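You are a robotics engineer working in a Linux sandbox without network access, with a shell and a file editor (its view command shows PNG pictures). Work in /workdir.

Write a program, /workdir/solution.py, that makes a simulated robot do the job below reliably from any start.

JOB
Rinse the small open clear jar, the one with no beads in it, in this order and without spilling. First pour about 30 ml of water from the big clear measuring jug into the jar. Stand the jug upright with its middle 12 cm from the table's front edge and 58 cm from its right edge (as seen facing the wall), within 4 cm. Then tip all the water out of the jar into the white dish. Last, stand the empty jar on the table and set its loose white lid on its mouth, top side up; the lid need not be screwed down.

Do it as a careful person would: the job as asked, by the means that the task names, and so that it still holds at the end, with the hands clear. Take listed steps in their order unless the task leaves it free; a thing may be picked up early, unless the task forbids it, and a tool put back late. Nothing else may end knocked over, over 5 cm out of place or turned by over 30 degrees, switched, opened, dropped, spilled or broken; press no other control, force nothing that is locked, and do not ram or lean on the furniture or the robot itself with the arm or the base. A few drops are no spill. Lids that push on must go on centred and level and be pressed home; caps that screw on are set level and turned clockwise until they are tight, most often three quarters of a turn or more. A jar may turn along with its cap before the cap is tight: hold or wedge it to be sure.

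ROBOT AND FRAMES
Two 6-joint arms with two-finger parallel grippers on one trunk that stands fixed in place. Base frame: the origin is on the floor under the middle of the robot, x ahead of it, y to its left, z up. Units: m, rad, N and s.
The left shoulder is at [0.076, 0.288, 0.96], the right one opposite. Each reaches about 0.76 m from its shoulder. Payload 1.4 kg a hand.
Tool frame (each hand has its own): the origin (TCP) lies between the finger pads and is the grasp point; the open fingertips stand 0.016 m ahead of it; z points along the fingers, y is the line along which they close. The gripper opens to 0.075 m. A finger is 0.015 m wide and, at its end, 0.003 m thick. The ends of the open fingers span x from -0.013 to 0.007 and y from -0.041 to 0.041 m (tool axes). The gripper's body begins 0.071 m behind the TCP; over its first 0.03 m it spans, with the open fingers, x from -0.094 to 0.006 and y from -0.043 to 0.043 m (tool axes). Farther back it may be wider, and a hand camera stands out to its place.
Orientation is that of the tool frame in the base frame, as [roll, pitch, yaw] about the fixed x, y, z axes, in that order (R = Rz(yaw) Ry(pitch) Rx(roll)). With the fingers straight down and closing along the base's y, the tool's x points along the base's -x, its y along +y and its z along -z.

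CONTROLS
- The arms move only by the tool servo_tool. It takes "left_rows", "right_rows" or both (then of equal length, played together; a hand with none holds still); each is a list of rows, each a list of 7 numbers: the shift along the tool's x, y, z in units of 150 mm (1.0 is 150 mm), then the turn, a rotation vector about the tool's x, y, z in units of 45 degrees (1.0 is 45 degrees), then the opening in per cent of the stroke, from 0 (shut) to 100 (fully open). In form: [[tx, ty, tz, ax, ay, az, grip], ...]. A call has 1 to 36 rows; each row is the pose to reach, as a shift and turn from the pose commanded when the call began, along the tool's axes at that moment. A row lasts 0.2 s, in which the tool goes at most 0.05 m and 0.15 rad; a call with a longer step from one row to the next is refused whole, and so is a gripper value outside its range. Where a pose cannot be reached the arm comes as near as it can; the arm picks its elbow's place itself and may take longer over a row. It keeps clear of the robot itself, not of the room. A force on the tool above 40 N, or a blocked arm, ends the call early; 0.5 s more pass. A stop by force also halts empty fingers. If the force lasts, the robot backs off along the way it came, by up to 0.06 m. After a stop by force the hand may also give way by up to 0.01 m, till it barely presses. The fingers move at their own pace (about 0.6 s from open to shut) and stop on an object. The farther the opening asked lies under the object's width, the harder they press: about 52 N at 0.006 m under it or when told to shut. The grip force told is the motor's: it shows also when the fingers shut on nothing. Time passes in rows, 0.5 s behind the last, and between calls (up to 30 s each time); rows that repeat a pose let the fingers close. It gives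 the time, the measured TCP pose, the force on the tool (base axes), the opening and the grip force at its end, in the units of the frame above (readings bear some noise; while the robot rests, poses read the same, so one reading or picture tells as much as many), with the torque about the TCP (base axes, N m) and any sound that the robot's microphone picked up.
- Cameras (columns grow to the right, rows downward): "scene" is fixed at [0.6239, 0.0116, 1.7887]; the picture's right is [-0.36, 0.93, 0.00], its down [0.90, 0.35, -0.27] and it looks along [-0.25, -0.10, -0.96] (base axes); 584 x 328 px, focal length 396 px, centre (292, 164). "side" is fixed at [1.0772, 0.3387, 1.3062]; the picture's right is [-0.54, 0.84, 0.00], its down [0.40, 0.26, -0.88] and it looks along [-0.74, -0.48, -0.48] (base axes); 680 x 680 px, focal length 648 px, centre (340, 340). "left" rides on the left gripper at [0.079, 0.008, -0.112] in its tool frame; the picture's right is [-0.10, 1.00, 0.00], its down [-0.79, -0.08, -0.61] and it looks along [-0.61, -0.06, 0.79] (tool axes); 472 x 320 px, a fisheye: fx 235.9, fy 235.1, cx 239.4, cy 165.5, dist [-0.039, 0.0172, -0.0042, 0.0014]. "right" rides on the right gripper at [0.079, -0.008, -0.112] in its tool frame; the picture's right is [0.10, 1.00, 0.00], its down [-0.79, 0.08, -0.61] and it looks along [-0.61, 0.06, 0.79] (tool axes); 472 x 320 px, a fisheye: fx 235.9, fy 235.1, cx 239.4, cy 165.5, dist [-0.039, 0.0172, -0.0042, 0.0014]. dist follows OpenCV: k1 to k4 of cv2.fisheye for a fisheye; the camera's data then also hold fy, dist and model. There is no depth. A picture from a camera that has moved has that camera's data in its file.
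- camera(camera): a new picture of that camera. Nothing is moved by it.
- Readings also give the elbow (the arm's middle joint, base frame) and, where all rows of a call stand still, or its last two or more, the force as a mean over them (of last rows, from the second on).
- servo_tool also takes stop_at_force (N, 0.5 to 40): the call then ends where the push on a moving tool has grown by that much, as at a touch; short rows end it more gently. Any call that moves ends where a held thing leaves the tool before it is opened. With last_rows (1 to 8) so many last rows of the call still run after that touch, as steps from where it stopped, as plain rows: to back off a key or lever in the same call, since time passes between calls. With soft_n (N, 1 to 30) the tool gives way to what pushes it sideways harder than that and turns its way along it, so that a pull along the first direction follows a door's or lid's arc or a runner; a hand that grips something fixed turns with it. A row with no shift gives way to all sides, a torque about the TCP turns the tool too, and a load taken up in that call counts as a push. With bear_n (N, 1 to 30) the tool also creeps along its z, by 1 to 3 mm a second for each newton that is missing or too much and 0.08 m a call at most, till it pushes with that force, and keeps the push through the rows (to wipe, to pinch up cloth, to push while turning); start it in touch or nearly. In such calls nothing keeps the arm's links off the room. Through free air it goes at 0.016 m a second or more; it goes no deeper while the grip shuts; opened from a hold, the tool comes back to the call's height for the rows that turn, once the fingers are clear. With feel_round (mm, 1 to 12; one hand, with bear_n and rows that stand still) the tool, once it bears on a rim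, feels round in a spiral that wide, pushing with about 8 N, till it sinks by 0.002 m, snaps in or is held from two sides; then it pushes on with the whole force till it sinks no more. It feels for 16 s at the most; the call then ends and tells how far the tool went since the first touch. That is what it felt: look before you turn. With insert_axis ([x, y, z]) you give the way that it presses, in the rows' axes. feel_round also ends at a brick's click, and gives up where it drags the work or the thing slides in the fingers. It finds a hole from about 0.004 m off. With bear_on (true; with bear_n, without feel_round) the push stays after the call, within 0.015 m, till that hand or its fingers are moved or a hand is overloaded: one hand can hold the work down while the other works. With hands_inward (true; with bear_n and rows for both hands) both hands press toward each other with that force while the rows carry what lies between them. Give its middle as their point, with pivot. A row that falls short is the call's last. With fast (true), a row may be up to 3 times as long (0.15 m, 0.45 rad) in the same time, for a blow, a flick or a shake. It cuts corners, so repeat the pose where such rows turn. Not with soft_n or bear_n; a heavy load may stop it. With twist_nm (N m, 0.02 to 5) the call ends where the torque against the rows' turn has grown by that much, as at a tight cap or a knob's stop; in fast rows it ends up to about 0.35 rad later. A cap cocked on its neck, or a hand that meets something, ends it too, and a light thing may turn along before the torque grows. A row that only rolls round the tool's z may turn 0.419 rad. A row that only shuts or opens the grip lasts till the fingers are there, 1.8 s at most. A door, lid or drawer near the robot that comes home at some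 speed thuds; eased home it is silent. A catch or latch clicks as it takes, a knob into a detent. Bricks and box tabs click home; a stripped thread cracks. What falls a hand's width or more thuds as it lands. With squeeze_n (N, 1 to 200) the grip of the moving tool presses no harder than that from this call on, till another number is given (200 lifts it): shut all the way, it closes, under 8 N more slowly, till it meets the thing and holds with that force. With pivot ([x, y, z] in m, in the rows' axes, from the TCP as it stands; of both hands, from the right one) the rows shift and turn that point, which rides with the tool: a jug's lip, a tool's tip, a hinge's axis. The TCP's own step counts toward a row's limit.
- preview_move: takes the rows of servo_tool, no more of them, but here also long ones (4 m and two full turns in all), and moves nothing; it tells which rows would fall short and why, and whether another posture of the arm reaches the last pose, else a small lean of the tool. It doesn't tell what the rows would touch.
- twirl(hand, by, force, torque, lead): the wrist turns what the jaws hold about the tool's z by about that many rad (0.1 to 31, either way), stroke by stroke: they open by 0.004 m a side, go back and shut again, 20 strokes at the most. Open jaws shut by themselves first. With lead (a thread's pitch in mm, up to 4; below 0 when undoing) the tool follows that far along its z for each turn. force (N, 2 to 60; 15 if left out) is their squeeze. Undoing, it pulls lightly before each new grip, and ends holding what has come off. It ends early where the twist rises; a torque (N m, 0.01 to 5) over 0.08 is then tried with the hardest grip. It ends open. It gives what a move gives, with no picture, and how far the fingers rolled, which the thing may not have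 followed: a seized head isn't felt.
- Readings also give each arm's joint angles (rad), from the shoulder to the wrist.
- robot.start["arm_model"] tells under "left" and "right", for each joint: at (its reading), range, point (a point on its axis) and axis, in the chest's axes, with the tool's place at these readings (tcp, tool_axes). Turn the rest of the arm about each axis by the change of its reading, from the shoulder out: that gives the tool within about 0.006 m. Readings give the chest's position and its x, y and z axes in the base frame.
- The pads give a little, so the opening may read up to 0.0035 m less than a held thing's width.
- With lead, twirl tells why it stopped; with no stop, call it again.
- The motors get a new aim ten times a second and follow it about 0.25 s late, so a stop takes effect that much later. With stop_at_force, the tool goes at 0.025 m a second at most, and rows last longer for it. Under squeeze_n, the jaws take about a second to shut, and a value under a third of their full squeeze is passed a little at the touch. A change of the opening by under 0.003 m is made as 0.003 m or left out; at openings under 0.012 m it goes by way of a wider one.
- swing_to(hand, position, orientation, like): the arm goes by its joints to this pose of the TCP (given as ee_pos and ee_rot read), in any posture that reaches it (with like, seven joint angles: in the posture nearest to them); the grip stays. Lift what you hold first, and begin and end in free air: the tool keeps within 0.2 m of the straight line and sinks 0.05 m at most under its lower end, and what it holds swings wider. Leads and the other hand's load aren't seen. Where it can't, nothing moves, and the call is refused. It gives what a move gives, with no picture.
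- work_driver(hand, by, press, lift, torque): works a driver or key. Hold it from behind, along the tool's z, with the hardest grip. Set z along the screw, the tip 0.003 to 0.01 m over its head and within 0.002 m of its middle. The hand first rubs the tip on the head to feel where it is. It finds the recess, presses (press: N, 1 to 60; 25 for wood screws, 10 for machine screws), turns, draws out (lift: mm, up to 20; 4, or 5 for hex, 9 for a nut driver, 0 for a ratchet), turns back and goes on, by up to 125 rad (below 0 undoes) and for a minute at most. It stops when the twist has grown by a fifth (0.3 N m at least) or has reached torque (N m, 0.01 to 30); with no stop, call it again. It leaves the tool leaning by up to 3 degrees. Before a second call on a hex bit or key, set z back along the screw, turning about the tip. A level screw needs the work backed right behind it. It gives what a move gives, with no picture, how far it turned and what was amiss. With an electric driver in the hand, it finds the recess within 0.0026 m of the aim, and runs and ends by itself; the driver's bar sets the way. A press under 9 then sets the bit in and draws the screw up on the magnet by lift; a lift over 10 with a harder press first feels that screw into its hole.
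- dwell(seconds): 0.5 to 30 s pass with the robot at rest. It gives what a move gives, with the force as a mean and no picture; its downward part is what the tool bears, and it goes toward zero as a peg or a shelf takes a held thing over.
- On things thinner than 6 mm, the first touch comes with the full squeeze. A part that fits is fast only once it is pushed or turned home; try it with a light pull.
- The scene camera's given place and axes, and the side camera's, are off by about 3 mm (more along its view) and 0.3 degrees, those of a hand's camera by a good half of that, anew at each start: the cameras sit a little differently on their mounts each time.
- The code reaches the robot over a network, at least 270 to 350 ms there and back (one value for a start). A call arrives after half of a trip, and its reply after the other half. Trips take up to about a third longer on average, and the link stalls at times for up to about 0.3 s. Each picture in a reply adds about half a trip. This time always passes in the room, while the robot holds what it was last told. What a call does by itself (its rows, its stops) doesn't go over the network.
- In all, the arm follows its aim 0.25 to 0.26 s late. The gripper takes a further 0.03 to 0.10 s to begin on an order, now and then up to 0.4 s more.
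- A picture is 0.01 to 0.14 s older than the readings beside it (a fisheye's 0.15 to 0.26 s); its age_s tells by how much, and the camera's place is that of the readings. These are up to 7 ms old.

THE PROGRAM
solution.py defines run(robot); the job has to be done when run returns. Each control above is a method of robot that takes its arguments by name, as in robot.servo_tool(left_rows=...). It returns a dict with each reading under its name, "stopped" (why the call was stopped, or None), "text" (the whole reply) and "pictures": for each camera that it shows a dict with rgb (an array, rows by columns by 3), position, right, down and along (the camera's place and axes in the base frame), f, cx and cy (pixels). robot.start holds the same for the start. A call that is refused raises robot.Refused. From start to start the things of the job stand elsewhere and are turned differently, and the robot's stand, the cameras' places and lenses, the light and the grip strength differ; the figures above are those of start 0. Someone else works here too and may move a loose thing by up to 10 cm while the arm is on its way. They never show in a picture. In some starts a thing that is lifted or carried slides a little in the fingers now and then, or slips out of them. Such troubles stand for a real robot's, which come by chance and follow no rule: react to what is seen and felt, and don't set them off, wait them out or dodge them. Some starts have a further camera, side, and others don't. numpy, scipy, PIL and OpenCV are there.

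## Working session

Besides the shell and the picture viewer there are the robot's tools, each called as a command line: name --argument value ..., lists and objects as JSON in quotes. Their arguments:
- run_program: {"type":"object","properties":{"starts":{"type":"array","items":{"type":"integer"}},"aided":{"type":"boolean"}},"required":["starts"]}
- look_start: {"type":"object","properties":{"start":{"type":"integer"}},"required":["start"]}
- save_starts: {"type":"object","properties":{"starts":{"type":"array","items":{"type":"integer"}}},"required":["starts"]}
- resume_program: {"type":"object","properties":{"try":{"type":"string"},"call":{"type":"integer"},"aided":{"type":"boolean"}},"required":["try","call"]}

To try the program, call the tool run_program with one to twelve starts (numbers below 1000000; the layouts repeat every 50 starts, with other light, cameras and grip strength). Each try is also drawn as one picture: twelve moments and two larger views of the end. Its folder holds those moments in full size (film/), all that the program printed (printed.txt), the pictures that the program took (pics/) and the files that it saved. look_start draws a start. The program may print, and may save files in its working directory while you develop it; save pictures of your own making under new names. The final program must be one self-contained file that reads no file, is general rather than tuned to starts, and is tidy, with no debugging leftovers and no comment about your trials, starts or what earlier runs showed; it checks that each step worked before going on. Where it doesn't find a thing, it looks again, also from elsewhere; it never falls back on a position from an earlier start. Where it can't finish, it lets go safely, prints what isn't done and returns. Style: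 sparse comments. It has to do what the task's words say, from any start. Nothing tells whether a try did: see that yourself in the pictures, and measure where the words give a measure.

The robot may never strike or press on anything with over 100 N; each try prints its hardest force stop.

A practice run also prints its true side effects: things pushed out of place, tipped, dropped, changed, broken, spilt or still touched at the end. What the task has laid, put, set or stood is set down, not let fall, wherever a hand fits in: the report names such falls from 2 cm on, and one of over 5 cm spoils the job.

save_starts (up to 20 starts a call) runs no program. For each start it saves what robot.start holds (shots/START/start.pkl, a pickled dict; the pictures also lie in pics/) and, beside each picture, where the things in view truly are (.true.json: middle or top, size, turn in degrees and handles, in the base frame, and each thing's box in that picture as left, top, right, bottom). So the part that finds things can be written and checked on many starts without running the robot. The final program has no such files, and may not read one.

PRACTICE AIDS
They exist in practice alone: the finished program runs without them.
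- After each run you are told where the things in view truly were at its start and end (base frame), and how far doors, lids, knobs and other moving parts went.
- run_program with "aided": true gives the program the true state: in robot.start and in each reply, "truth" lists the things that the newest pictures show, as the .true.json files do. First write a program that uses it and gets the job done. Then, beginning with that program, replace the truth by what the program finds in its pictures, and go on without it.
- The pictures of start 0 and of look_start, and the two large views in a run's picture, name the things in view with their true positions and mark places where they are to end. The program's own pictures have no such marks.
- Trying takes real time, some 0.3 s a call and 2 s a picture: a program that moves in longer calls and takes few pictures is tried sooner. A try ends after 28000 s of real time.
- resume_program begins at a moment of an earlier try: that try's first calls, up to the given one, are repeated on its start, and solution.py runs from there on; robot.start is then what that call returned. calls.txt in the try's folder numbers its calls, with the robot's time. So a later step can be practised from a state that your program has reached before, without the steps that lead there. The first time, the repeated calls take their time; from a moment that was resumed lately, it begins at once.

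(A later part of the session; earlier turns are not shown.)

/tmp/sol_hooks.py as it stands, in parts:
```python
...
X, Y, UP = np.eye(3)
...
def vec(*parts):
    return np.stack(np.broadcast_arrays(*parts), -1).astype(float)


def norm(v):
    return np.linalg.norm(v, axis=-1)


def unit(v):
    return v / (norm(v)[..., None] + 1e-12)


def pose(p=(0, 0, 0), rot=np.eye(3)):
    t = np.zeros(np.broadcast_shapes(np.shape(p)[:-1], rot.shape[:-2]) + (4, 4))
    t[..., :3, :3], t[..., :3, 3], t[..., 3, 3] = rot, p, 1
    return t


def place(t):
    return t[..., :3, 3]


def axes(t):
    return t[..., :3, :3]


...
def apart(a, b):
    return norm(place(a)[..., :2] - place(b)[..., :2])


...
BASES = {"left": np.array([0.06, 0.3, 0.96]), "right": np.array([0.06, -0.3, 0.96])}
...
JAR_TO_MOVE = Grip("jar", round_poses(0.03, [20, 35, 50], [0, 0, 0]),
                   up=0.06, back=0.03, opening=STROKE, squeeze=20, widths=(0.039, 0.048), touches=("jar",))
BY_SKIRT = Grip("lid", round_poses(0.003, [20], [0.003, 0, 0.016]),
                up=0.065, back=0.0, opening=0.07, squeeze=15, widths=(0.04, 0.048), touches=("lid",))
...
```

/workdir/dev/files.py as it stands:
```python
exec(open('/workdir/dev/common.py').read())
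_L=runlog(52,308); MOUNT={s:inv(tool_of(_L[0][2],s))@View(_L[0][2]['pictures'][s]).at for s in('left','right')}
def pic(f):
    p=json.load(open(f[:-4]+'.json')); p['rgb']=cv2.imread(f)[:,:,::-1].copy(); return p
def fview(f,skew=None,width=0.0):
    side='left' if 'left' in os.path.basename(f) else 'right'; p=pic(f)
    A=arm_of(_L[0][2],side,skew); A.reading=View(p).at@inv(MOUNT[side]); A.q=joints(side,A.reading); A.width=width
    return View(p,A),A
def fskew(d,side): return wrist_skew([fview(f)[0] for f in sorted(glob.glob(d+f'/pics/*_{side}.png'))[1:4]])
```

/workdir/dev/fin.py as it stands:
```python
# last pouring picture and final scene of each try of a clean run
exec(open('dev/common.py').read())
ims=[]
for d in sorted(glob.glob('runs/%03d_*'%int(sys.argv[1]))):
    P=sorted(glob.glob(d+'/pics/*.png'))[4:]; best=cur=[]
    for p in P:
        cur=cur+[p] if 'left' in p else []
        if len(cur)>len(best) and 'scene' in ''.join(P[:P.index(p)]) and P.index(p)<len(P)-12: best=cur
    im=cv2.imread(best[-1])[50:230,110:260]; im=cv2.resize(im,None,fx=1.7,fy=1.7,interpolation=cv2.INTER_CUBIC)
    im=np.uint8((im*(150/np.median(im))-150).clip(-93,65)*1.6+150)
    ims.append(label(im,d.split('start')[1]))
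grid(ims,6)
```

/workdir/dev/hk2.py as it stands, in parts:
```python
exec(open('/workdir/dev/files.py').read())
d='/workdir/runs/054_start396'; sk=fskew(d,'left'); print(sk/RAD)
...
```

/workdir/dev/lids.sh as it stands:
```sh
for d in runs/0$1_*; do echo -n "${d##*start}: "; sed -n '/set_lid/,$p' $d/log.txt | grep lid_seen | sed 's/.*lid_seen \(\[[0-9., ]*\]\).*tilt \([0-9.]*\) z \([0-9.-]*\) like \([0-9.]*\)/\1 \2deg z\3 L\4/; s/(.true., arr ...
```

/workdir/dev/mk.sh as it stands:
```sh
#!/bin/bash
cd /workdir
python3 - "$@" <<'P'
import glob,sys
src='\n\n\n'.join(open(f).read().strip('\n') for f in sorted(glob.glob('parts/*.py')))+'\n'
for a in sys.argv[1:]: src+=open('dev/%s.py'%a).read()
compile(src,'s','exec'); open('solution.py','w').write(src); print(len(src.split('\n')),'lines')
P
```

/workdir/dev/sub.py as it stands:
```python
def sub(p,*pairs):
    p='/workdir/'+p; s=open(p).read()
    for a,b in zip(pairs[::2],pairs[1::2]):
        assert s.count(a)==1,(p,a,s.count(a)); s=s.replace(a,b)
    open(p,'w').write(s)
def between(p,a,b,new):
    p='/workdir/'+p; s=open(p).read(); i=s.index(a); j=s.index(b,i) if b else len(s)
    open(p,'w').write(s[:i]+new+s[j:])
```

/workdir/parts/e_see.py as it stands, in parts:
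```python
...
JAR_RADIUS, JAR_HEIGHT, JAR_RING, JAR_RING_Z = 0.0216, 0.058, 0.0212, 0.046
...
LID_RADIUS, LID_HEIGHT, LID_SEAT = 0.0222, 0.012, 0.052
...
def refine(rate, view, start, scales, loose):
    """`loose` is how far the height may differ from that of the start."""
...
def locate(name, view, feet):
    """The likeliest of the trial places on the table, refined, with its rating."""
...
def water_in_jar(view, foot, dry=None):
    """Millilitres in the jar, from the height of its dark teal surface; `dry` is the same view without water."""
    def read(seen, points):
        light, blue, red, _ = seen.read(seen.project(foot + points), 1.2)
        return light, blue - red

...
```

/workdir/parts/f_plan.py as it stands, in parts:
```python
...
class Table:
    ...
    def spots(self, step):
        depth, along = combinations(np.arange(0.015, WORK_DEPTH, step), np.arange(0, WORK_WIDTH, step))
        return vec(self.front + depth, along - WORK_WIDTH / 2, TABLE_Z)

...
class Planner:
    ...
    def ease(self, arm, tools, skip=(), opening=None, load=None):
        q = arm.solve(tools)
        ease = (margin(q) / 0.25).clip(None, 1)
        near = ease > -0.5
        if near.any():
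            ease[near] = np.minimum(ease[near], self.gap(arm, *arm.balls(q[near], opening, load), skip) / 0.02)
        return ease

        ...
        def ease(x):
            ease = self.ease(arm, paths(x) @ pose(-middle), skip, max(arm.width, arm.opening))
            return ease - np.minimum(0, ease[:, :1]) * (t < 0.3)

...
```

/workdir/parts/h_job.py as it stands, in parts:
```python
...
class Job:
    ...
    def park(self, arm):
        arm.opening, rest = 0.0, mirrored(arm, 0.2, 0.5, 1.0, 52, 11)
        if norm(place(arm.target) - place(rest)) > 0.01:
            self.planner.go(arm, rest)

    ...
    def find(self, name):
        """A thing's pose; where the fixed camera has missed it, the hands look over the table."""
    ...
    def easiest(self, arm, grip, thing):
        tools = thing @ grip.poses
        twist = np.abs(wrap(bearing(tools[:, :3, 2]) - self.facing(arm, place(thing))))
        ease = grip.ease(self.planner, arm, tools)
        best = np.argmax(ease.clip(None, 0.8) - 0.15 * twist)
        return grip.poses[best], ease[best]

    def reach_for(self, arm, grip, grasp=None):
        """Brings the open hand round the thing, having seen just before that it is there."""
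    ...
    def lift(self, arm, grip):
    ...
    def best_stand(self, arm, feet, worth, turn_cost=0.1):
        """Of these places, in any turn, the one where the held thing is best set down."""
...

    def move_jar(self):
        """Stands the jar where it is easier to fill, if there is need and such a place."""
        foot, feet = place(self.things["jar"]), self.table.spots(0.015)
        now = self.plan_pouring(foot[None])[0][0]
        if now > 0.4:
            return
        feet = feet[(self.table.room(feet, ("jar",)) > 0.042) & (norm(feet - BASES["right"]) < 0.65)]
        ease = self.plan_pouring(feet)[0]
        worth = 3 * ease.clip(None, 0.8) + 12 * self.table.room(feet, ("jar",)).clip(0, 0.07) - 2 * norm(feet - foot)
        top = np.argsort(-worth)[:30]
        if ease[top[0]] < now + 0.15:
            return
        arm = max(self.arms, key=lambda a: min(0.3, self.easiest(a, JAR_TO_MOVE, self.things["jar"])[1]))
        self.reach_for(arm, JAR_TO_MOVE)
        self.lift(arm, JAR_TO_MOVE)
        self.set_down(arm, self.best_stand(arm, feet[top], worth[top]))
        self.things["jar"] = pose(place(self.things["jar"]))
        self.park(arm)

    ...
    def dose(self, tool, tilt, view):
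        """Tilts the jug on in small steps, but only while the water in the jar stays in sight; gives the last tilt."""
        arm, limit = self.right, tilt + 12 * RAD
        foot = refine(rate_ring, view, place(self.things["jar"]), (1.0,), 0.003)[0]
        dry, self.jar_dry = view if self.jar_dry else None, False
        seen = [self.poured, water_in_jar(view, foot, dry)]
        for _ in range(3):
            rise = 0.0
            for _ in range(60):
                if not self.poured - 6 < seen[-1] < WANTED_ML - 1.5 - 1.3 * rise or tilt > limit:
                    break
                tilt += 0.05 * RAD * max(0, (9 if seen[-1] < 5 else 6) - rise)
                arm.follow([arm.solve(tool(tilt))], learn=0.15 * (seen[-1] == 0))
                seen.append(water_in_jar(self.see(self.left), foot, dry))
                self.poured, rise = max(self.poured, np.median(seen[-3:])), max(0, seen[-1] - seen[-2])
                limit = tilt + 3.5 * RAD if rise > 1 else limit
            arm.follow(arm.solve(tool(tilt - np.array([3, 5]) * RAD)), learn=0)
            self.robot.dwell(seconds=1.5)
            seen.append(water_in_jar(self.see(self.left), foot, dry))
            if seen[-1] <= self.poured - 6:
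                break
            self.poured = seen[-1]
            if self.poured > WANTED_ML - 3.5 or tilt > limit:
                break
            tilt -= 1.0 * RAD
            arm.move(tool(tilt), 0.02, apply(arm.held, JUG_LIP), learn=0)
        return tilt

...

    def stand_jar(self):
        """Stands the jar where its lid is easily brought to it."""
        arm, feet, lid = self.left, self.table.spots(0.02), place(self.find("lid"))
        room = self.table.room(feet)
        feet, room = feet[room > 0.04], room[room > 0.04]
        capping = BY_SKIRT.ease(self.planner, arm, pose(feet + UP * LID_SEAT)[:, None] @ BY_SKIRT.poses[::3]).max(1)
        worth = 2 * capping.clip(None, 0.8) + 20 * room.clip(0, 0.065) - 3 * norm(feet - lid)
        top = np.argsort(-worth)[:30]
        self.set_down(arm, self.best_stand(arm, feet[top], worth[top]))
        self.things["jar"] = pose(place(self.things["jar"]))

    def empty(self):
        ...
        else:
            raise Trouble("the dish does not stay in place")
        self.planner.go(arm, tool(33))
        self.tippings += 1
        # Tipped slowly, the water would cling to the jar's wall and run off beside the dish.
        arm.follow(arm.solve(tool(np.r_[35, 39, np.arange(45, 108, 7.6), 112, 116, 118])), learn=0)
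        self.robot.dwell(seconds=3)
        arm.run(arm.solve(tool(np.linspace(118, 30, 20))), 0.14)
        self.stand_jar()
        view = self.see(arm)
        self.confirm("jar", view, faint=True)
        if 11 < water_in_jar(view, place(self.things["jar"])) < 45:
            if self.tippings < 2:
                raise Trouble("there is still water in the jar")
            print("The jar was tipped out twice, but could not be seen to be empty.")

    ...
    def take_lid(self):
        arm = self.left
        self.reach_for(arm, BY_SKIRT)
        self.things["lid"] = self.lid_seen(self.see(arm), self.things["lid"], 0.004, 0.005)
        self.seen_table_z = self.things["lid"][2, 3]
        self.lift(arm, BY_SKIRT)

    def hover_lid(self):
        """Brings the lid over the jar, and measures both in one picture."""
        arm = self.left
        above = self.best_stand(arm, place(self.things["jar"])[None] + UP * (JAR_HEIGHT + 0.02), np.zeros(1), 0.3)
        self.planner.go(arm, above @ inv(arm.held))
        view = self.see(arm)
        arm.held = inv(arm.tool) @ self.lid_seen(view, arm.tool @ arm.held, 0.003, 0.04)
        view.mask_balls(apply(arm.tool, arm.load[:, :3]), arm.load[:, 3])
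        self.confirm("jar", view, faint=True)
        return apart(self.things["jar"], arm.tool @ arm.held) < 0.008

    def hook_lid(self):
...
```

run_program --starts '[396,70,42,47,131,78,81,113,175,184]' --aided true

```text
start 396: the program ran to its end; ended at 93 s after 34 calls; force stops 0; side effects: none; picture: runs/058_start396/film.png
truly, at the start (base frame, m): water jug middle [0.467, -0.252, 0.832], turned 21.0 degrees; spare bead jar middle [0.492, 0.079, 0.789], turned 76.0 degrees; work table top [0.7, 0.05, 0.76], turned -90.0 degrees; sorting dish middle [0.451, 0.248, 0.772], turned 173.0 degrees; jar lid middle [0.4, 0.15, 0.766], turned -90.0 degrees; sponge middle [0.63, -0.48, 0.776]; brass bangle middle [0.67, -0.37, 0.762], turned -90.0 degrees; round-nose pliers handle middle [0.582, -0.055, 0.766], turned to -0.0 degrees (shut 0.0, open 15.0); round-nose pliers middle [0.607, -0.051, 0.766], turned -90.0 degrees; steel bangle middle [0.7, -0.285, 0.762], turned -90.0 degrees
truly, at the end (base frame, m): water jug middle [0.467, -0.252, 0.832], turned 21.0 degrees; spare bead jar middle [0.494, 0.082, 0.789], turned 78.0 degrees; work table top [0.7, 0.05, 0.76], turned -90.0 degrees; sorting dish middle [0.451, 0.248, 0.772], turned 173.0 degrees; jar lid middle [0.494, 0.082, 0.818], turned -92.0 degrees
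truly, parts that move: round-nose pliers handle turns from 0 (shut) to 15 (open) degrees: -0 at the start, -0 to -0 on the way, -0 at the end
Done.

start 70: the program ran to its end; ended at 97 s after 34 calls; force stops 0; side effects: none; picture: runs/058_start70/film.png
truly, at the start (base frame, m): water jug middle [0.408, -0.192, 0.832], turned 40.0 degrees; spare bead jar middle [0.502, 0.028, 0.789], turned 21.0 degrees; work table top [0.7, 0.05, 0.76], turned -90.0 degrees; sorting dish middle [0.511, 0.214, 0.772], turned -156.0 degrees; jar lid middle [0.4, 0.15, 0.766], turned -90.0 degrees; brass bangle middle [0.67, -0.37, 0.762], turned -90.0 degrees; steel bangle middle [0.7, -0.285, 0.762], turned -90.0 degrees; sponge middle [0.63, -0.48, 0.776]; round-nose pliers handle middle [0.582, -0.055, 0.766], turned to -0.0 degrees (shut 0.0, open 15.0); round-nose pliers middle [0.607, -0.051, 0.766], turned -90.0 degrees; gift box lid middle [0.82, -0.31, 0.781], turned -90.0 degrees; gift box middle [0.82, -0.31, 0.773], turned -90.0 degrees; phone middle [0.822, -0.104, 0.764], turned -105.0 degrees; ear hook middle [0.671, 0.07, 0.761], turned 9.0 degrees; flat-nose pliers middle [0.789, -0.014, 0.765], turned -90.0 degrees; flat-nose pliers handle middle [0.784, 0.025, 0.764], turned to -0.0 degrees (shut 0.0, open 24.0)
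truly, at the end (base frame, m): water jug middle [0.408, -0.192, 0.832], turned 40.0 degrees; spare bead jar middle [0.508, 0.028, 0.789], turned 20.0 degrees; work table top [0.7, 0.05, 0.76], turned -90.0 degrees; sorting dish middle [0.511, 0.214, 0.772], turned -156.0 degrees; jar lid middle [0.508, 0.028, 0.818], turned -89.0 degrees
truly, parts that move: round-nose pliers handle turns from 0 (shut) to 15 (open) degrees: -0 at the start, -0 to -0 on the way, -0 at the end; flat-nose pliers handle turns from 0 (shut) to 24 (open) degrees: -0 at the start, -0 to -0 on the way, -0 at the end
Done.

start 42: the program ran to its end; ended at 128 s after 44 calls; force stops 0; side effects: none; picture: runs/058_start42/film.png
truly, at the start (base frame, m): water jug middle [0.652, -0.18, 0.832], turned -150.0 degrees; spare bead jar middle [0.551, 0.086, 0.789], turned -177.0 degrees; work table top [0.8, 0.1, 0.76], turned -90.0 degrees; sorting dish middle [0.626, 0.339, 0.772], turned -11.0 degrees; jar lid middle [0.5, 0.2, 0.766], turned -90.0 degrees; sponge middle [0.73, -0.43, 0.776]; brass bangle middle [0.77, -0.32, 0.762], turned -90.0 degrees; steel bangle middle [0.8, -0.235, 0.762], turned -90.0 degrees; round-nose pliers handle middle [0.682, -0.005, 0.766], turned to -0.0 degrees (shut 0.0, open 15.0); round-nose pliers middle [0.707, -0.001, 0.766], turned -90.0 degrees
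truly, at the end (base frame, m): water jug middle [0.652, -0.18, 0.832], turned -150.0 degrees; spare bead jar middle [0.557, 0.084, 0.789], turned -171.0 degrees; work table top [0.8, 0.1, 0.76], turned -90.0 degrees; sorting dish middle [0.626, 0.339, 0.772], turned -11.0 degrees; jar lid middle [0.557, 0.084, 0.818], turned -99.0 degrees
truly, parts that move: round-nose pliers handle turns from 0 (shut) to 15 (open) degrees: -0 at the start, -0 to -0 on the way, -0 at the end; bead drop turns from -125 (shut) to 125 (open) degrees: -101.1 at the start, -101.1 to -101.1 on the way, -101.1 at the end; bead drop turns from -125 (shut) to 125 (open) degrees: -101.1 at the start, -101.1 to -101.1 on the way, -101.1 at the end; bead drop turns from -125 (shut) to 125 (open) degrees: 101 at the start, 101 to 101 on the way, 101 at the end; bead drop turns from -125 (shut) to 125 (open) degrees: -67.2 at the start, -67.2 to -67.2 on the way, -67.2 at the end; bead drop turns from -136 (shut) to 125 (open) degrees: -128.7 at the start, -128.7 to -128.7 on the way, -128.7 at the end
Done.

start 47: the program ran to its end; ended at 98 s after 33 calls; force stops 0; side effects: none; picture: runs/058_start47/film.png
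truly, at the start (base frame, m): water jug middle [0.414, -0.288, 0.832], turned 32.0 degrees; spare bead jar middle [0.337, 0.036, 0.789], turned -79.0 degrees; work table top [0.7, 0.0, 0.76], turned -90.0 degrees; sorting dish middle [0.486, 0.234, 0.772], turned -160.0 degrees; jar lid middle [0.4, 0.1, 0.766], turned -90.0 degrees
truly, at the end (base frame, m): water jug middle [0.414, -0.288, 0.832], turned 32.0 degrees; spare bead jar middle [0.337, 0.033, 0.789], turned -82.0 degrees; work table top [0.7, 0.0, 0.76], turned -90.0 degrees; sorting dish middle [0.486, 0.234, 0.772], turned -160.0 degrees; jar lid middle [0.337, 0.033, 0.818], turned -90.0 degrees
truly, parts that move: bead drop turns from -125 (shut) to 125 (open) degrees: -101.1 at the start, -101.1 to -101.1 on the way, -101.1 at the end; bead drop turns from -125 (shut) to 144 (open) degrees: 135.7 at the start, 135.7 to 135.7 on the way, 135.7 at the end; kitchen scale tare button slides from 0 (shut) to 2 (open) mm: -0 at the start, -0 to -0 on the way, -0 at the end; round-nose pliers handle turns from 0 (shut) to 15 (open) degrees: -0 at the start, -0 to -0 on the way, -0 at the end; flat-nose pliers handle turns from 0 (shut) to 24 (open) degrees: -0 at the start, -0 to -0 on the way, -0 at the end
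Done.

start 131: the program ran to its end; ended at 95 s after 33 calls; force stops 0; side effects: none; picture: runs/058_start131/film.png
truly, at the start (base frame, m): water jug middle [0.587, -0.171, 0.832], turned 176.0 degrees; spare bead jar middle [0.462, -0.03, 0.789], turned -57.0 degrees; work table top [0.8, 0.0, 0.76], turned -90.0 degrees; sorting dish middle [0.517, 0.202, 0.772], turned 137.0 degrees; jar lid middle [0.5, 0.1, 0.766], turned -90.0 degrees
truly, at the end (base frame, m): water jug middle [0.587, -0.171, 0.832], turned 176.0 degrees; spare bead jar middle [0.462, -0.028, 0.789], turned -57.0 degrees; work table top [0.8, 0.0, 0.76], turned -90.0 degrees; sorting dish middle [0.517, 0.202, 0.772], turned 137.0 degrees; jar lid middle [0.462, -0.028, 0.818], turned -89.0 degrees
truly, parts that move: round-nose pliers handle turns from 0 (shut) to 15 (open) degrees: -0 at the start, -0 to -0 on the way, -0 at the end
Done.

start 78: the program ran to its end; ended at 96 s after 33 calls; force stops 0; side effects: none; picture: runs/058_start78/film.png
truly, at the start (base frame, m): water jug middle [0.549, -0.253, 0.832], turned 6.0 degrees; spare bead jar middle [0.492, 0.115, 0.789], turned 175.0 degrees; work table top [0.7, 0.05, 0.76], turned -90.0 degrees; sorting dish middle [0.533, 0.21, 0.772], turned -71.0 degrees; jar lid middle [0.4, 0.15, 0.766], turned -90.0 degrees; sponge middle [0.63, -0.48, 0.776]
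truly, at the end (base frame, m): water jug middle [0.549, -0.253, 0.832], turned 6.0 degrees; spare bead jar middle [0.493, 0.114, 0.789], turned 175.0 degrees; work table top [0.7, 0.05, 0.76], turned -90.0 degrees; sorting dish middle [0.533, 0.21, 0.772], turned -71.0 degrees; jar lid middle [0.493, 0.114, 0.818], turned -92.0 degrees
truly, parts that move: kitchen scale tare button slides from 0 (shut) to 2 (open) mm: -0 at the start, -0 to -0 on the way, -0 at the end; round-nose pliers handle turns from 0 (shut) to 15 (open) degrees: -0 at the start, -0 to -0 on the way, -0 at the end; bead drop turns from -125 (shut) to 125 (open) degrees: -101.1 at the start, -101.1 to -101.1 on the way, -101.1 at the end; bead drop turns from -125 (shut) to 125 (open) degrees: -67.2 at the start, -67.2 to -67.2 on the way, -67.2 at the end; bead drop turns from -125 (shut) to 144 (open) degrees: 135.7 at the start, 135.7 to 135.7 on the way, 135.7 at the end; bead drop turns from -125 (shut) to 133 (open) degrees: 125.6 at the start, 125.6 to 125.6 on the way, 125.6 at the end; flat-nose pliers handle turns from 0 (shut) to 24 (open) degrees: -0 at the start, -0 to -0 on the way, -0 at the end
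Done.

start 81: the program ran to its end; ended at 99 s after 33 calls; force stops 0; side effects: none; picture: runs/058_start81/film.png
truly, at the start (base frame, m): water jug middle [0.587, -0.171, 0.832], turned 176.0 degrees; spare bead jar middle [0.462, -0.03, 0.789], turned -57.0 degrees; work table top [0.8, 0.0, 0.76], turned -90.0 degrees; sorting dish middle [0.517, 0.202, 0.772], turned 137.0 degrees; jar lid middle [0.5, 0.1, 0.766], turned -90.0 degrees
truly, at the end (base frame, m): water jug middle [0.587, -0.171, 0.832], turned 176.0 degrees; spare bead jar middle [0.462, -0.03, 0.789], turned -57.0 degrees; work table top [0.8, 0.0, 0.76], turned -90.0 degrees; sorting dish middle [0.517, 0.202, 0.772], turned 137.0 degrees; jar lid middle [0.462, -0.03, 0.818], turned -90.0 degrees
truly, parts that move: round-nose pliers handle turns from 0 (shut) to 15 (open) degrees: -0 at the start, -0 to -0 on the way, -0 at the end; flat-nose pliers handle turns from 0 (shut) to 24 (open) degrees: -0 at the start, -0 to -0 on the way, -0 at the end
Done.

start 113: the program ran to its end; ended at 126 s after 43 calls; force stops 0; side effects: none; picture: runs/058_start113/film.png
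truly, at the start (base frame, m): water jug middle [0.539, -0.26, 0.832], turned 84.0 degrees; spare bead jar middle [0.491, 0.048, 0.789], turned 28.0 degrees; work table top [0.75, 0.05, 0.76], turned -90.0 degrees; sorting dish middle [0.587, 0.179, 0.772], turned -2.0 degrees; jar lid middle [0.45, 0.15, 0.766], turned -90.0 degrees
truly, at the end (base frame, m): water jug middle [0.539, -0.26, 0.832], turned 84.0 degrees; spare bead jar middle [0.494, 0.048, 0.789], turned 33.0 degrees; work table top [0.75, 0.05, 0.76], turned -90.0 degrees; sorting dish middle [0.587, 0.179, 0.772], turned -2.0 degrees; jar lid middle [0.494, 0.048, 0.818], turned -89.0 degrees
truly, parts that move: kitchen scale tare button slides from 0 (shut) to 2 (open) mm: -0 at the start, -0 to -0 on the way, -0 at the end; round-nose pliers handle turns from 0 (shut) to 15 (open) degrees: -0 at the start, -0 to -0 on the way, -0 at the end; bead drop turns from -125 (shut) to 125 (open) degrees: -101.1 at the start, -101.1 to -101.1 on the way, -101.1 at the end; bead drop turns from -125 (shut) to 125 (open) degrees: 101 at the start, 101 to 101 on the way, 101 at the end; bead drop turns from -125 (shut) to 125 (open) degrees: -67.2 at the start, -67.2 to -67.2 on the way, -67.2 at the end; bead drop turns from -136 (shut) to 125 (open) degrees: -128.7 at the start, -128.7 to -128.7 on the way, -128.7 at the end
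Done.

start 175: the program ran to its end; ended at 265 s after 109 calls; force stops 0; side effects: none; picture: runs/058_start175/film.png
truly, at the start (base frame, m): water jug middle [0.524, -0.282, 0.832], turned 95.0 degrees; spare bead jar middle [0.592, -0.034, 0.789], turned -70.0 degrees; work table top [0.75, 0.0, 0.76], turned -90.0 degrees; sorting dish middle [0.534, 0.12, 0.772], turned -108.0 degrees; jar lid middle [0.45, 0.1, 0.766], turned -90.0 degrees
truly, at the end (base frame, m): water jug middle [0.524, -0.282, 0.832], turned 95.0 degrees; spare bead jar middle [0.592, -0.034, 0.789], turned -70.0 degrees; work table top [0.75, 0.0, 0.76], turned -90.0 degrees; sorting dish middle [0.534, 0.12, 0.772], turned -108.0 degrees; jar lid middle [0.45, 0.101, 0.766], turned -91.0 degrees
truly, parts that move: kitchen scale tare button slides from 0 (shut) to 2 (open) mm: -0 at the start, -0 to -0 on the way, -0 at the end; round-nose pliers handle turns from 0 (shut) to 15 (open) degrees: -0 at the start, -0 to -0 on the way, -0 at the end; bead drop turns from -125 (shut) to 125 (open) degrees: -101.1 at the start, -101.1 to -101.1 on the way, -101.1 at the end; flat-nose pliers handle turns from 0 (shut) to 24 (open) degrees: -0 at the start, -0 to -0 on the way, -0 at the end
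While setting the lid on the jar: no free way for the left arm.
While setting the lid on the jar: no free way for the left arm.
While setting the lid on the jar: no free way for the left arm.
While setting the lid on the jar: no free way for the left arm.
While setting the lid on the jar: no free way for the left arm.
While setting the lid on the jar: no free way for the left arm.
While setting the lid on the jar: no free way for the left arm.
While setting the lid on the jar: no free way for the left arm.
Not done: setting the lid on the jar; checking that the jug is still at its place.

start 184: the program ran to its end; ended at 130 s after 44 calls; force stops 0; side effects: none; picture: runs/058_start184/film.png
truly, at the start (base frame, m): water jug middle [0.513, -0.283, 0.832], turned 41.0 degrees; spare bead jar middle [0.472, 0.046, 0.789], turned 179.0 degrees; work table top [0.7, 0.0, 0.76], turned -90.0 degrees; sorting dish middle [0.457, 0.205, 0.772], turned -25.0 degrees; jar lid middle [0.4, 0.1, 0.766], turned -90.0 degrees; round-nose pliers handle middle [0.582, -0.105, 0.766], turned to -0.0 degrees (shut 0.0, open 15.0); round-nose pliers middle [0.607, -0.101, 0.766], turned -90.0 degrees; brass bangle middle [0.67, -0.42, 0.762], turned -90.0 degrees; steel bangle middle [0.7, -0.335, 0.762], turned -90.0 degrees; sponge middle [0.63, -0.53, 0.776]; heart charm middle [0.8, -0.172, 0.77], turned 20.0 degrees; gift box lid middle [0.82, -0.36, 0.781], turned -90.0 degrees; gift box middle [0.82, -0.36, 0.773], turned -90.0 degrees
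truly, at the end (base frame, m): water jug middle [0.513, -0.283, 0.832], turned 41.0 degrees; spare bead jar middle [0.478, 0.045, 0.789], turned -178.0 degrees; work table top [0.7, 0.0, 0.76], turned -90.0 degrees; sorting dish middle [0.457, 0.205, 0.772], turned -25.0 degrees; jar lid middle [0.478, 0.045, 0.818], turned -90.0 degrees
truly, parts that move: round-nose pliers handle turns from 0 (shut) to 15 (open) degrees: -0 at the start, -0 to -0 on the way, -0 at the end; kitchen scale tare button slides from 0 (shut) to 2 (open) mm: -0 at the start, -0 to -0 on the way, -0 at the end; bead drop turns from -125 (shut) to 144 (open) degrees: 135.7 at the start, 135.7 to 135.7 on the way, 135.7 at the end; flat-nose pliers handle turns from 0 (shut) to 24 (open) degrees: -0 at the start, -0 to -0 on the way, -0 at the end
Done.
```

```bash
cd /workdir && for d in runs/058_*; do echo "${d##*start}:"; grep -E "set_lid|HOOKED|held lid" $d/log.txt | sed 's/  */ /g; s/\[ /[/g' | cut -c1-110 | head -9; done; bash dev/lids.sh 58 | cut -c1-330 | sed 's/^/ /' | grep -v "^ 175"; head -22 runs/058_start175/log.txt | cut -c1-120
```

```text
113:
21 t53 held lid - jar [-4.7 3.2 77.4]
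27 t81 set_lid jar [1.4 -2.6 0.1] miss 4.5 [1.1 -2. 3.9]
28 t81 HOOKED true [-0.4 0.9 58. ] 1 2
31 t85 held lid - jar [-0.5 2.4 75.8]
37 t113 set_lid jar [2.8 -5.4 1.1] miss 2.2 [0.3 -1.1 1.9]
38 t113 HOOKED true [0.4 -0.9 57. ] 1 0
131:
21 t52 held lid - jar [5.5 3. 63.7]
27 t80 set_lid jar [-3.4 1. 6. ] miss 1.7 [-1.3 0.1 1.2]
28 t80 HOOKED true [-0.8 1.9 59. ] 2 0
175:
184:
22 t56 held lid - jar [-3.6 -4.5 76.4]
28 t84 set_lid jar [-5.9 -2.4 -1.8] miss 4.3 [2.8 -0. 3.2]
29 t84 HOOKED true [0. 0. 56.] 1 3
32 t88 held lid - jar [-1.8 0.7 77.6]
38 t116 set_lid jar [-4.3 -3.3 -1.2] miss 0.9 [0.7 0.5 0.2]
39 t116 HOOKED true [-0.5 0.8 54. ] 1 0
396:
22 t53 held lid - jar [-1.3 -0.9 77.5]
28 t81 set_lid jar [-1.8 -7.5 1.5] miss 1.1 [-0.7 0.8 -0.4]
29 t81 HOOKED true [0. 0. 53.] 1 1
42:
22 t54 held lid - jar [-2.6 -1. 68.7]
28 t83 set_lid jar [-7.4 3.2 1.6] miss 9.5 [5.4 -0.1 7.9]
29 t83 HOOKED true [-2.4 3.3 58. ] 4 4
32 t86 held lid - jar [-5.2 5.8 65.7]
38 t115 set_lid jar [-2.3 -2.2 5.6] miss 2.8 [0.2 -1.5 2.4]
39 t115 HOOKED true [-0.9 -0.4 59. ] 2 0
47:
21 t56 held lid - jar [-0.4 -5.4 76.1]
27 t85 set_lid jar [-0.3 -0.7 -1.1] miss 0.8 [-0.6 -0.4 -0.2]
28 t85 HOOKED true [-0.8 0.6 53. ] 1 1
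70:
22 t55 held lid - jar [7. -1. 79.3]
28 t84 set_lid jar [-9. -4. 0.3] miss 2.8 [1.5 -0.2 2.3]
29 t84 HOOKED true [-0.9 -0.3 53. ] 1 1
78:
21 t54 held lid - jar [-5.9 5.2 78.9]
27 t82 set_lid jar [-0.7 -0.2 1.9] miss 1.5 [-0.4 -0.8 -1.2]
28 t82 HOOKED true [0. 0. 53.] 0 0
81:
21 t54 held lid - jar [-3.6 0.3 70. ]
27 t84 set_lid jar [2.4 -1.4 3.8] miss 1.0 [-0.8 -0.5 -0.5]
28 t84 HOOKED true [0.3 1.4 55. ] 1 0
 113: [0.47] 0.5deg z76.8 L0.04 [-1., 3., 77.]), 0)|[0.82] 1.4deg z51.9 L1.00 [ 0., 0., 52.]), 0)|
 131: [0.75] 1.9deg z52.4 L1.00 [ 0., 0., 52.]), 0)|
 184: [0.49] 0.2deg z77.2 L0.04 [-1., 0., 77.]), 0)|[0.84] 0.7deg z52.2 L1.00 [ 0., 0., 52.]), 0)|
 396: [0.77] 2.8deg z54.3 L1.00 [ 0., 0., 52.]), 0)|
 42: [0.42] 4.1deg z68.7 L0.05 [-8., 8., 69.]), 6)|[0.8] 0.5deg z51.5 L1.00 [ 0., 0., 52.]), 0)|
 47: [0.81] 2.1deg z54.7 L1.00 [ 0., 0., 52.]), 0)|
 70: [0.75] 1.0deg z55.0 L1.00 [ 0., 0., 52.]), 0)|
 78: [0.76] 1.3deg z53.3 L1.00 [ 0., 0., 52.]), 0)|
 81: [0.86] 1.9deg z52.3 L1.00 [ 0., 0., 52.]), 0)|
13 t29 survey {'jar': [-5.0, -1.0, -0.0], 'lid': [-6.0, -3.0, -0.0], 'dish': [-6.0, -3.0, -1.0], 'jug': [-5.0, -1.0, 2.0
13 t29 skew [ 4.  -4.2  4.9] [-2.3 -0.4 -3.4] edges 0.349 -0.748
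15 t38 confirm lid True 0.72/0.71 [-8.2 -2.5  0.7]
16 t42 reach lid track [-0.5 -0.6  0.9]
17 t42 lid_seen [0.69] [-7.9 -2.3 -0.3] tilt 0.1 z -0.3 like 0.31 ('true', array([-142.,  134.,    0.]), 0)
19 t47 lift lid left w 0.0440 weight 0.0 track [-1.7  1.4 -3.9]
19 t47 TROUBLE in hover_lid : no free way for the left arm
23 t54 set_down [444. 100. 760.]
25 t60 survey {'jar': [-5.0, -1.0, -0.0], 'dish': [-6.0, -3.0, -1.0], 'jug': [-5.0, -1.0, 2.0], 'lid': [-9.0, -3.0, 0.0]
25 t60 == end recover
27 t67 confirm lid True 0.72/0.72 [-6.6 -3.1  0.4]
28 t71 reach lid track [-0.5 -1.   1.2]
29 t71 lid_seen [0.56] [-6.8 -4.1 -0.9] tilt 0.1 z -0.8 like 0.06 ('true', array([-139.,  137.,    0.]), 0)
31 t76 lift lid left w 0.0444 weight 0.0 track [-2.1  0.7 -4. ]
31 t76 TROUBLE in hover_lid : no free way for the left arm
35 t84 set_down [444. 100. 760.]
37 t90 survey {'jar': [-5.0, -1.0, -0.0], 'dish': [-6.0, -3.0, -1.0], 'jug': [-5.0, -1.0, 2.0], 'lid': [-6.0, -1.0, 0.0]
37 t90 == end recover
39 t96 confirm lid True 0.71/0.71 [-8.1 -2.8  1. ]
40 t100 reach lid track [ 1.  -0.4  2. ]
41 t100 lid_seen [0.68] [-7.6 -2.9 -0.4] tilt 0.1 z -0.3 like 0.51 ('true', array([-142.,  135.,    0.]), 0)
43 t105 lift lid left w 0.0440 weight 0.0 track [-1.6  1.2 -4.8]
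```

```bash
cd /workdir && python3 - <<'P'
exec(open('/workdir/dev/sub.py').read())
sub('parts/h_job.py',
'''    def move_jar(self):
''','''    def take_jar(self):
        arm = max(self.arms, key=lambda a: min(0.3, self.easiest(a, JAR_TO_MOVE, self.things["jar"])[1]))
        self.reach_for(arm, JAR_TO_MOVE)
        self.lift(arm, JAR_TO_MOVE)
        return arm

    def move_jar(self):
''',
'''            return
        arm = max(self.arms, key=lambda a: min(0.3, self.easiest(a, JAR_TO_MOVE, self.things["jar"])[1]))
        self.reach_for(arm, JAR_TO_MOVE)
        self.lift(arm, JAR_TO_MOVE)
''','''            return
        arm = self.take_jar()
''',
'''    def stand_jar(self):
        """Stands the jar where its lid is easily brought to it."""
        arm, feet, lid = self.left, self.table.spots(0.02), place(self.find("lid"))
        room = self.table.room(feet)
        feet, room = feet[room > 0.04], room[room > 0.04]
        capping = BY_SKIRT.ease(self.planner, arm, pose(feet + UP * LID_SEAT)[:, None] @ BY_SKIRT.poses[::3]).max(1)
        worth = 2 * capping.clip(None, 0.8) + 20 * room.clip(0, 0.065) - 3 * norm(feet - lid)
        top = np.argsort(-worth)[:30]
''','''    def capping_ease(self, feet):
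        tools = pose(feet + UP * LID_SEAT)[:, None] @ BY_SKIRT.poses[::3]
        return BY_SKIRT.ease(self.planner, self.left, tools, ("jar", "right")).max(1)

    def stand_jar(self, arm):
        """Stands the jar where its lid is easily brought to it."""
        feet, lid = self.table.spots(0.02), place(self.find("lid"))
        feet = feet[(self.table.room(feet) > 0.04) & (norm(feet - BASES[arm.side]) < 0.65)]
        room = self.table.room(feet).clip(0, 0.065)
        worth = 2 * self.capping_ease(feet).clip(None, 0.8) + 20 * room - 3 * norm(feet - lid)
        top = np.argsort(-worth)[:30]
''',
"        self.stand_jar()\n","        self.stand_jar(arm)\n",
'''        above = self.best_stand(arm, place(self.things["jar"])[None] + UP * (JAR_HEIGHT + 0.02), np.zeros(1), 0.3)
''','''        over = UP * (JAR_HEIGHT + 0.02)
        above = self.best_stand(arm, place(self.things["jar"])[None] + over, np.zeros(1), 0.3)
''',
'''        return apart(self.things["jar"], arm.tool @ arm.held) < 0.008
''','''        return norm(place(self.things["jar"]) + over - place(arm.tool @ arm.held)) < 0.009
''',
'''            self.find("lid")
            self.take_lid()
''','''            self.find("lid")
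            if self.capping_ease(place(jar)[None])[0] < 0.1:
                self.stand_jar(self.take_jar())
                self.park(self.right)
            self.take_lid()
''')
P
grep -n "^def apart" -A3 parts/*.py; grep -n "^BASES" parts/*.py; sed -n '/    def ease/,/    def route/p' parts/f_plan.py | head -50
cat > dev/ov.py <<'P'
exec(open('/workdir/dev/files.py').read())
for d in sys.argv[1:]:
    P=sorted(glob.glob(d+'/pics/*.png'))[4:]; best=cur=[]
    for p in P:
        cur=cur+[p] if 'left' in p else []
        if len(cur)>len(best) and 'scene' in ''.join(P[:P.index(p)]) and P.index(p)<len(P)-12: best=cur
    sk=fskew(d,'left'); k=P.index(best[0]); dry,A=fview(P[k-2],sk)
    feet=spots(vec(0,0,0),0.03,0.003); mid=place(dry.at); ray=axes(dry.at)@unit(np.array([-0.29,-0.14,0.95])); c=mid+ray*0.24; c[2]=0.76
    foot,sc=locate('jar',dry,c+feet); foot=refine(rate_ring,dry,foot,(1.0,),0.003)[0]
    print(d[-8:],'%.2f'%sc,' '.join('%.0f'%water_in_jar(fview(f,sk)[0],foot,dry) for f in best))
P
python3 dev/ov.py runs/054_* runs/049_*
```

```text
parts/a_geom.py:91:def apart(a, b):
parts/a_geom.py-92-    return norm(place(a)[..., :2] - place(b)[..., :2])
parts/a_geom.py-93-
parts/a_geom.py-94-
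parts/b_kin.py:4:BASES = {"left": np.array([0.06, 0.3, 0.96]), "right": np.array([0.06, -0.3, 0.96])}
    def ease(self, arm, tools, skip=(), opening=None, load=None):
        q = arm.solve(tools)
        ease = (margin(q) / 0.25).clip(None, 1)
        near = ease > -0.5
        if near.any():
            ease[near] = np.minimum(ease[near], self.gap(arm, *arm.balls(q[near], opening, load), skip) / 0.02)
        return ease

    def viewpoint(self, arm, target, distance, sight, azimuth, elevation, taken=None):
        """A pose clear of the balls `taken` from which the hand's camera sees the target along `sight`."""
        yaw, lean, farther = combinations(np.arange(-180, 180, 8) * RAD, np.arange(-16, 57, 8) * RAD, (0, 0.03, 0.07))
        rot = aim(yaw, lean)
        rays = rot @ unit(np.array(sight))
        tools = pose(target - (distance + farther[:, None]) * rays - rot @ CAMERA_AT, rot)
        wanted = heading(azimuth) * np.cos(elevation) - UP * np.sin(elevation)
        ease = self.ease(arm, tools, opening=0)
        if taken:
            centres, radii = arm.balls(arm.solve(tools), 0)
            ease = np.minimum(ease, ((to_balls(centres, *taken) - radii).min(-1) - BETWEEN_ARMS) / 0.02)
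        return tools[np.argmax(2 * ease.clip(None, 0.7) - norm(rays - wanted) - 4 * farther)]

    def route(self, arm, goal, skip):
        def ease(x):
            ease = self.ease(arm, paths(x) @ pose(-middle), skip, max(arm.width, arm.opening))
            return ease - np.minimum(0, ease[:, :1]) * (t < 0.3)

        def rate(x):
            points, eases = place(paths(x)), ease(x)
            risk = 10 * points[..., 2] + 20 * (self.table.front + 0.04 - points[..., 0]).clip(0) if arm.holds else 0
            length = norm(np.diff(points, axis=1)).sum(1)
            cost = ((1 - eases) ** 2 + risk).mean(1) + 0.6 * length + 0.1 * np.abs(x[:, 4])
            return 0.4 * eases.min(1) + 5 * (eases.min(1) - 0.2).clip(None, 0) - cost

        best = np.zeros(5)
        if ease(best[None]).min() < 0.8:
            best, _ = maximise(rate, best, [0.07, 0.03, 0.04, 0.04, 0.35], 7, 54)
        return arm.solve(paths(best[None])[0] @ pose(-middle)), ease(best[None]).min()

    def go(self, arm, goal, skip=()):
        path, ease = self.route(arm, goal, skip)
        if ease < -1e-6:
            raise Trouble("no free way for the %s arm" % arm.side)
        arm.run(path, 0.09 if arm.holds else 0.18)
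start352 0.52 0 0 0 0 0 0 0 0 0 0 0 0 0 0 0 8 13 17 17 18 21 25
start354 0.54 0 0 0 0 0 0 0 0 0 0 0 0 0 9 13 15 17 20 21 25
start357 0.12 0 0 0 0 0 0 0 0 0 0 0 0 0 0 0 0 0
start358 0.49 0 0 0 0 0 0 0 0 0 0 0 0 0 0 9 12 13 17 20 22 24 26
start361 0.49 0 0 0 0 0 0 0 0 0 0 0 0 0 0 7 10 13 15 19 21 23 26 29
start366 0.11 0 0 0 0 0 0 0 0 0 0 0 0 0 0 0 0 0 0 0 0
start372 0.48 0 0 0 0 0 0 0 0 0 0 0 0 0 0 12 17 17 17 14 15 25
start377 0.44 0 0 0 0 0 0 0 0 0 0 0 0 0 0 12 9 11 14 20 21 22 24 25 26 30
start380 0.48 0 0 0 0 0 0 0 0 0 0 0 0 0 0 11 12 14 17 18 23
start385 0.52 0 0 0 0 0 0 0 0 0 0 0 0 0 0 0 6 12 14 16 18 23 24 24 24 25 27
start389 0.47 0 0 0 0 0 0 0 0 0 0 0 0 0 0 0 0 0 0 0 13 14 15 13 14 17 24 25 25 25 25 26 27 29 31
start396 0.52 0 0 0 0 0 0 0 0 0 0 0 0 0 0 11 15 19 21 22 25 29 34
start301 0.52 0 0 0 0 0 0 0 0 0 0 0 0 0 17 12 13 13 13 12 15 19 22 24 24 27 31
start303 0.42 0 0 0 0 0 0 0 0 0 0 0 0 0 0 0 0 0 9 13 18 20 22 24 27
start308 0.55 0 0 0 0 0 0 0 0 0 0 0 0 0 0 0 0 11 15 17 19 22 25
start312 0.43 0 0 0 0 0 0 0 0 0 0 0 0 0 0 0 0 0 0 0 0 0 10 14 15 17 21 24 24 26 28
start317 0.48 0 0 0 0 0 0 0 0 0 0 0 0 0 0 0 13 17 17 16 14 16 20 22 24 27
start320 0.53 0 0 0 0 0 0 0 0 0 0 0 0 0 0 11 15 16 18 19 23
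start325 0.49 0 0 0 0 0 0 0 0 0 0 0 0 0 0 9 14 14 17 19 22 24 25 26 28 32
start328 0.49 0 0 0 0 0 0 0 0 0 0 0 10 15 16 19 19 20 23
start333 0.52 0 0 0 0 0 0 0 0 0 0 0 0 0 0 0 12 14 18 23
start337 0.36 0 0 0 0 0 0 0 0 0 0 0 0 0 0 0 0 7 11 11 12 16 20 22 25
start341 0.55 0 0 0 0 0 0 0 0 0 0 0 0 0 0 0 0 0 9 12 14 17 20 22 24 26
start344 0.47 0 0 0 0 0 0 0 0 0 0 0 0 0 0 0 6 9 13 16 16 17 19 23 26
```

```bash
cd /workdir && sed -i 's/len(P)-12/len(P)-9/' dev/ov.py dev/fin.py && python3 dev/ov.py runs/054_* runs/049_* | sed 's/ 0\( 0\)* / .. /'; grep -B12 -A2 dwell runs/054_start377/calls.txt | head -16 | tr '\n' ';'
```

```text
start352 0.52 .. 8 13 17 17 18 21 25 28
start354 0.54 .. 9 13 15 17 20 21 25 28
start357 0.12 .. 0
start358 0.49 .. 9 12 13 17 20 22 24 26 29
start361 0.49 .. 7 10 13 15 19 21 23 26 29 32
start366 0.11 .. 0
start372 0.48 .. 12 17 17 17 14 15 25 27
start377 0.44 .. 12 9 11 14 20 21 22 24 25 26 30 36
start380 0.48 .. 11 12 14 17 18 23 27
start385 0.52 .. 6 12 14 16 18 23 24 24 24 25 27 29
start389 0.47 .. 13 14 15 13 14 17 24 25 25 25 25 26 27 29 31
start396 0.52 .. 11 15 19 21 22 25 29 34
start301 0.52 .. 17 12 13 13 13 12 15 19 22 24 24 27 31
start303 0.42 .. 9 13 18 20 22 24 27 33
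start308 0.55 .. 11 15 17 19 22 25 28
start312 0.43 .. 10 14 15 17 21 24 24 26 28 33
start317 0.48 .. 13 17 17 16 14 16 20 22 24 27 32
start320 0.53 .. 11 15 16 18 19 23 27
start325 0.49 .. 9 14 14 17 19 22 24 25 26 28 32
start328 0.49 .. 10 15 16 19 19 20 23 28
start333 0.52 .. 12 14 18 23 27
start337 0.36 .. 7 11 11 12 16 20 22 25 29
start341 0.55 .. 9 12 14 17 20 22 24 26 30
start344 0.47 .. 6 9 13 16 16 17 19 23 26 31
94 169.9 s camera;95 171.3 s servo_tool;96 171.6 s camera;97 172.8 s servo_tool;98 173.2 s camera;99 174.4 s servo_tool;100 174.8 s camera;101 176.0 s servo_tool;102 176.4 s camera;103 177.6 s servo_tool;104 178.0 s camera;105 179.4 s servo_tool;106 181.8 s dwell;107 182.1 s camera;108 187.6 s servo_tool;--;
```

```bash
cd /workdir && python3 - <<'P'
exec(open('/workdir/dev/sub.py').read())
sub('parts/h_job.py',"WANTED_ML - 1.5 - 1.3 * rise","WANTED_ML - 3.8 - 0.6 * rise")
P
bash dev/mk.sh; export OMP_NUM_THREADS=1; cat dev/dryall.sh; timeout 550 bash dev/dryall.sh 2>&1 | tail -52 | cut -c1-110
```

```text
1624 lines
cd /workdir
(python3 dev/dry.py "$@" $(seq 0 4) $(seq 6 24) > /tmp/d1.txt 2>&1 &  python3 dev/dry.py "$@" $(seq 25 49) > /tmp/d2.txt 2>&1; wait); cat /tmp/d1.txt /tmp/d2.txt | cut -c1-330
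0 lRJlc; 1 Jlc; 2 t289 p48 cpu5 rim jug jarl (high jar 33) lid []
3 t328 p50 cpu4 jarl rim jug jarl (high jar 39) lid []
4 lRJlc; 6 t311 p49 cpu4 jarl rim jug jarl (high jar 42) lid []
7 lRJlc; 8 RJlc; 9 t322 p49 cpu4 jarl rim jug jarl (high jar 46) lid []
10 t323 p49 cpu3 jarl rim jug jarl (high jar 43) lid []
11 lRJlc; 12 t295 p49 cpu4 rim jug jarl (high jar 45) lid []
13 RJlc; 14 lJlc; 15 t245 p45 cpu3 jug jarl (high jar 39) lid []
16 lRJlc; 17 lRJlc; 18 lJlc; 19 lRJlc; 20 t295 p49 cpu4 rim jug jarl (high jar 44) lid []
21 RJlc; 22 lJlc; 23 RJlc; 24 lRJlc; 25 lRJlc; 26 lJlc; 27 Jlc; 28 lRJlc; 29 RJlc; 30 lRJlc; 31 Jlc; 32 lJlc; 
36 lJlc; 37 lJlc; 38 t318 p50 cpu3 jarl rim jug jarl (high jar 56) lid []
39 lRJlc; 40 Jlc; 41 t289 p49 cpu3 rim jug jarl (high jar 42) lid []
42 lJlc; 43 t237 p44 cpu3 jug jarl (tilt jar 0.10) lid []
44 Jlc; 45 lRJlc; 46 t326 p49 cpu4 jarl rim jug jarl (high jar 39) lid []
47 t321 p50 cpu4 jarl rim jug jarl (high jar 38) lid []
48 rRRJlc; 49 lRJlc; 
```

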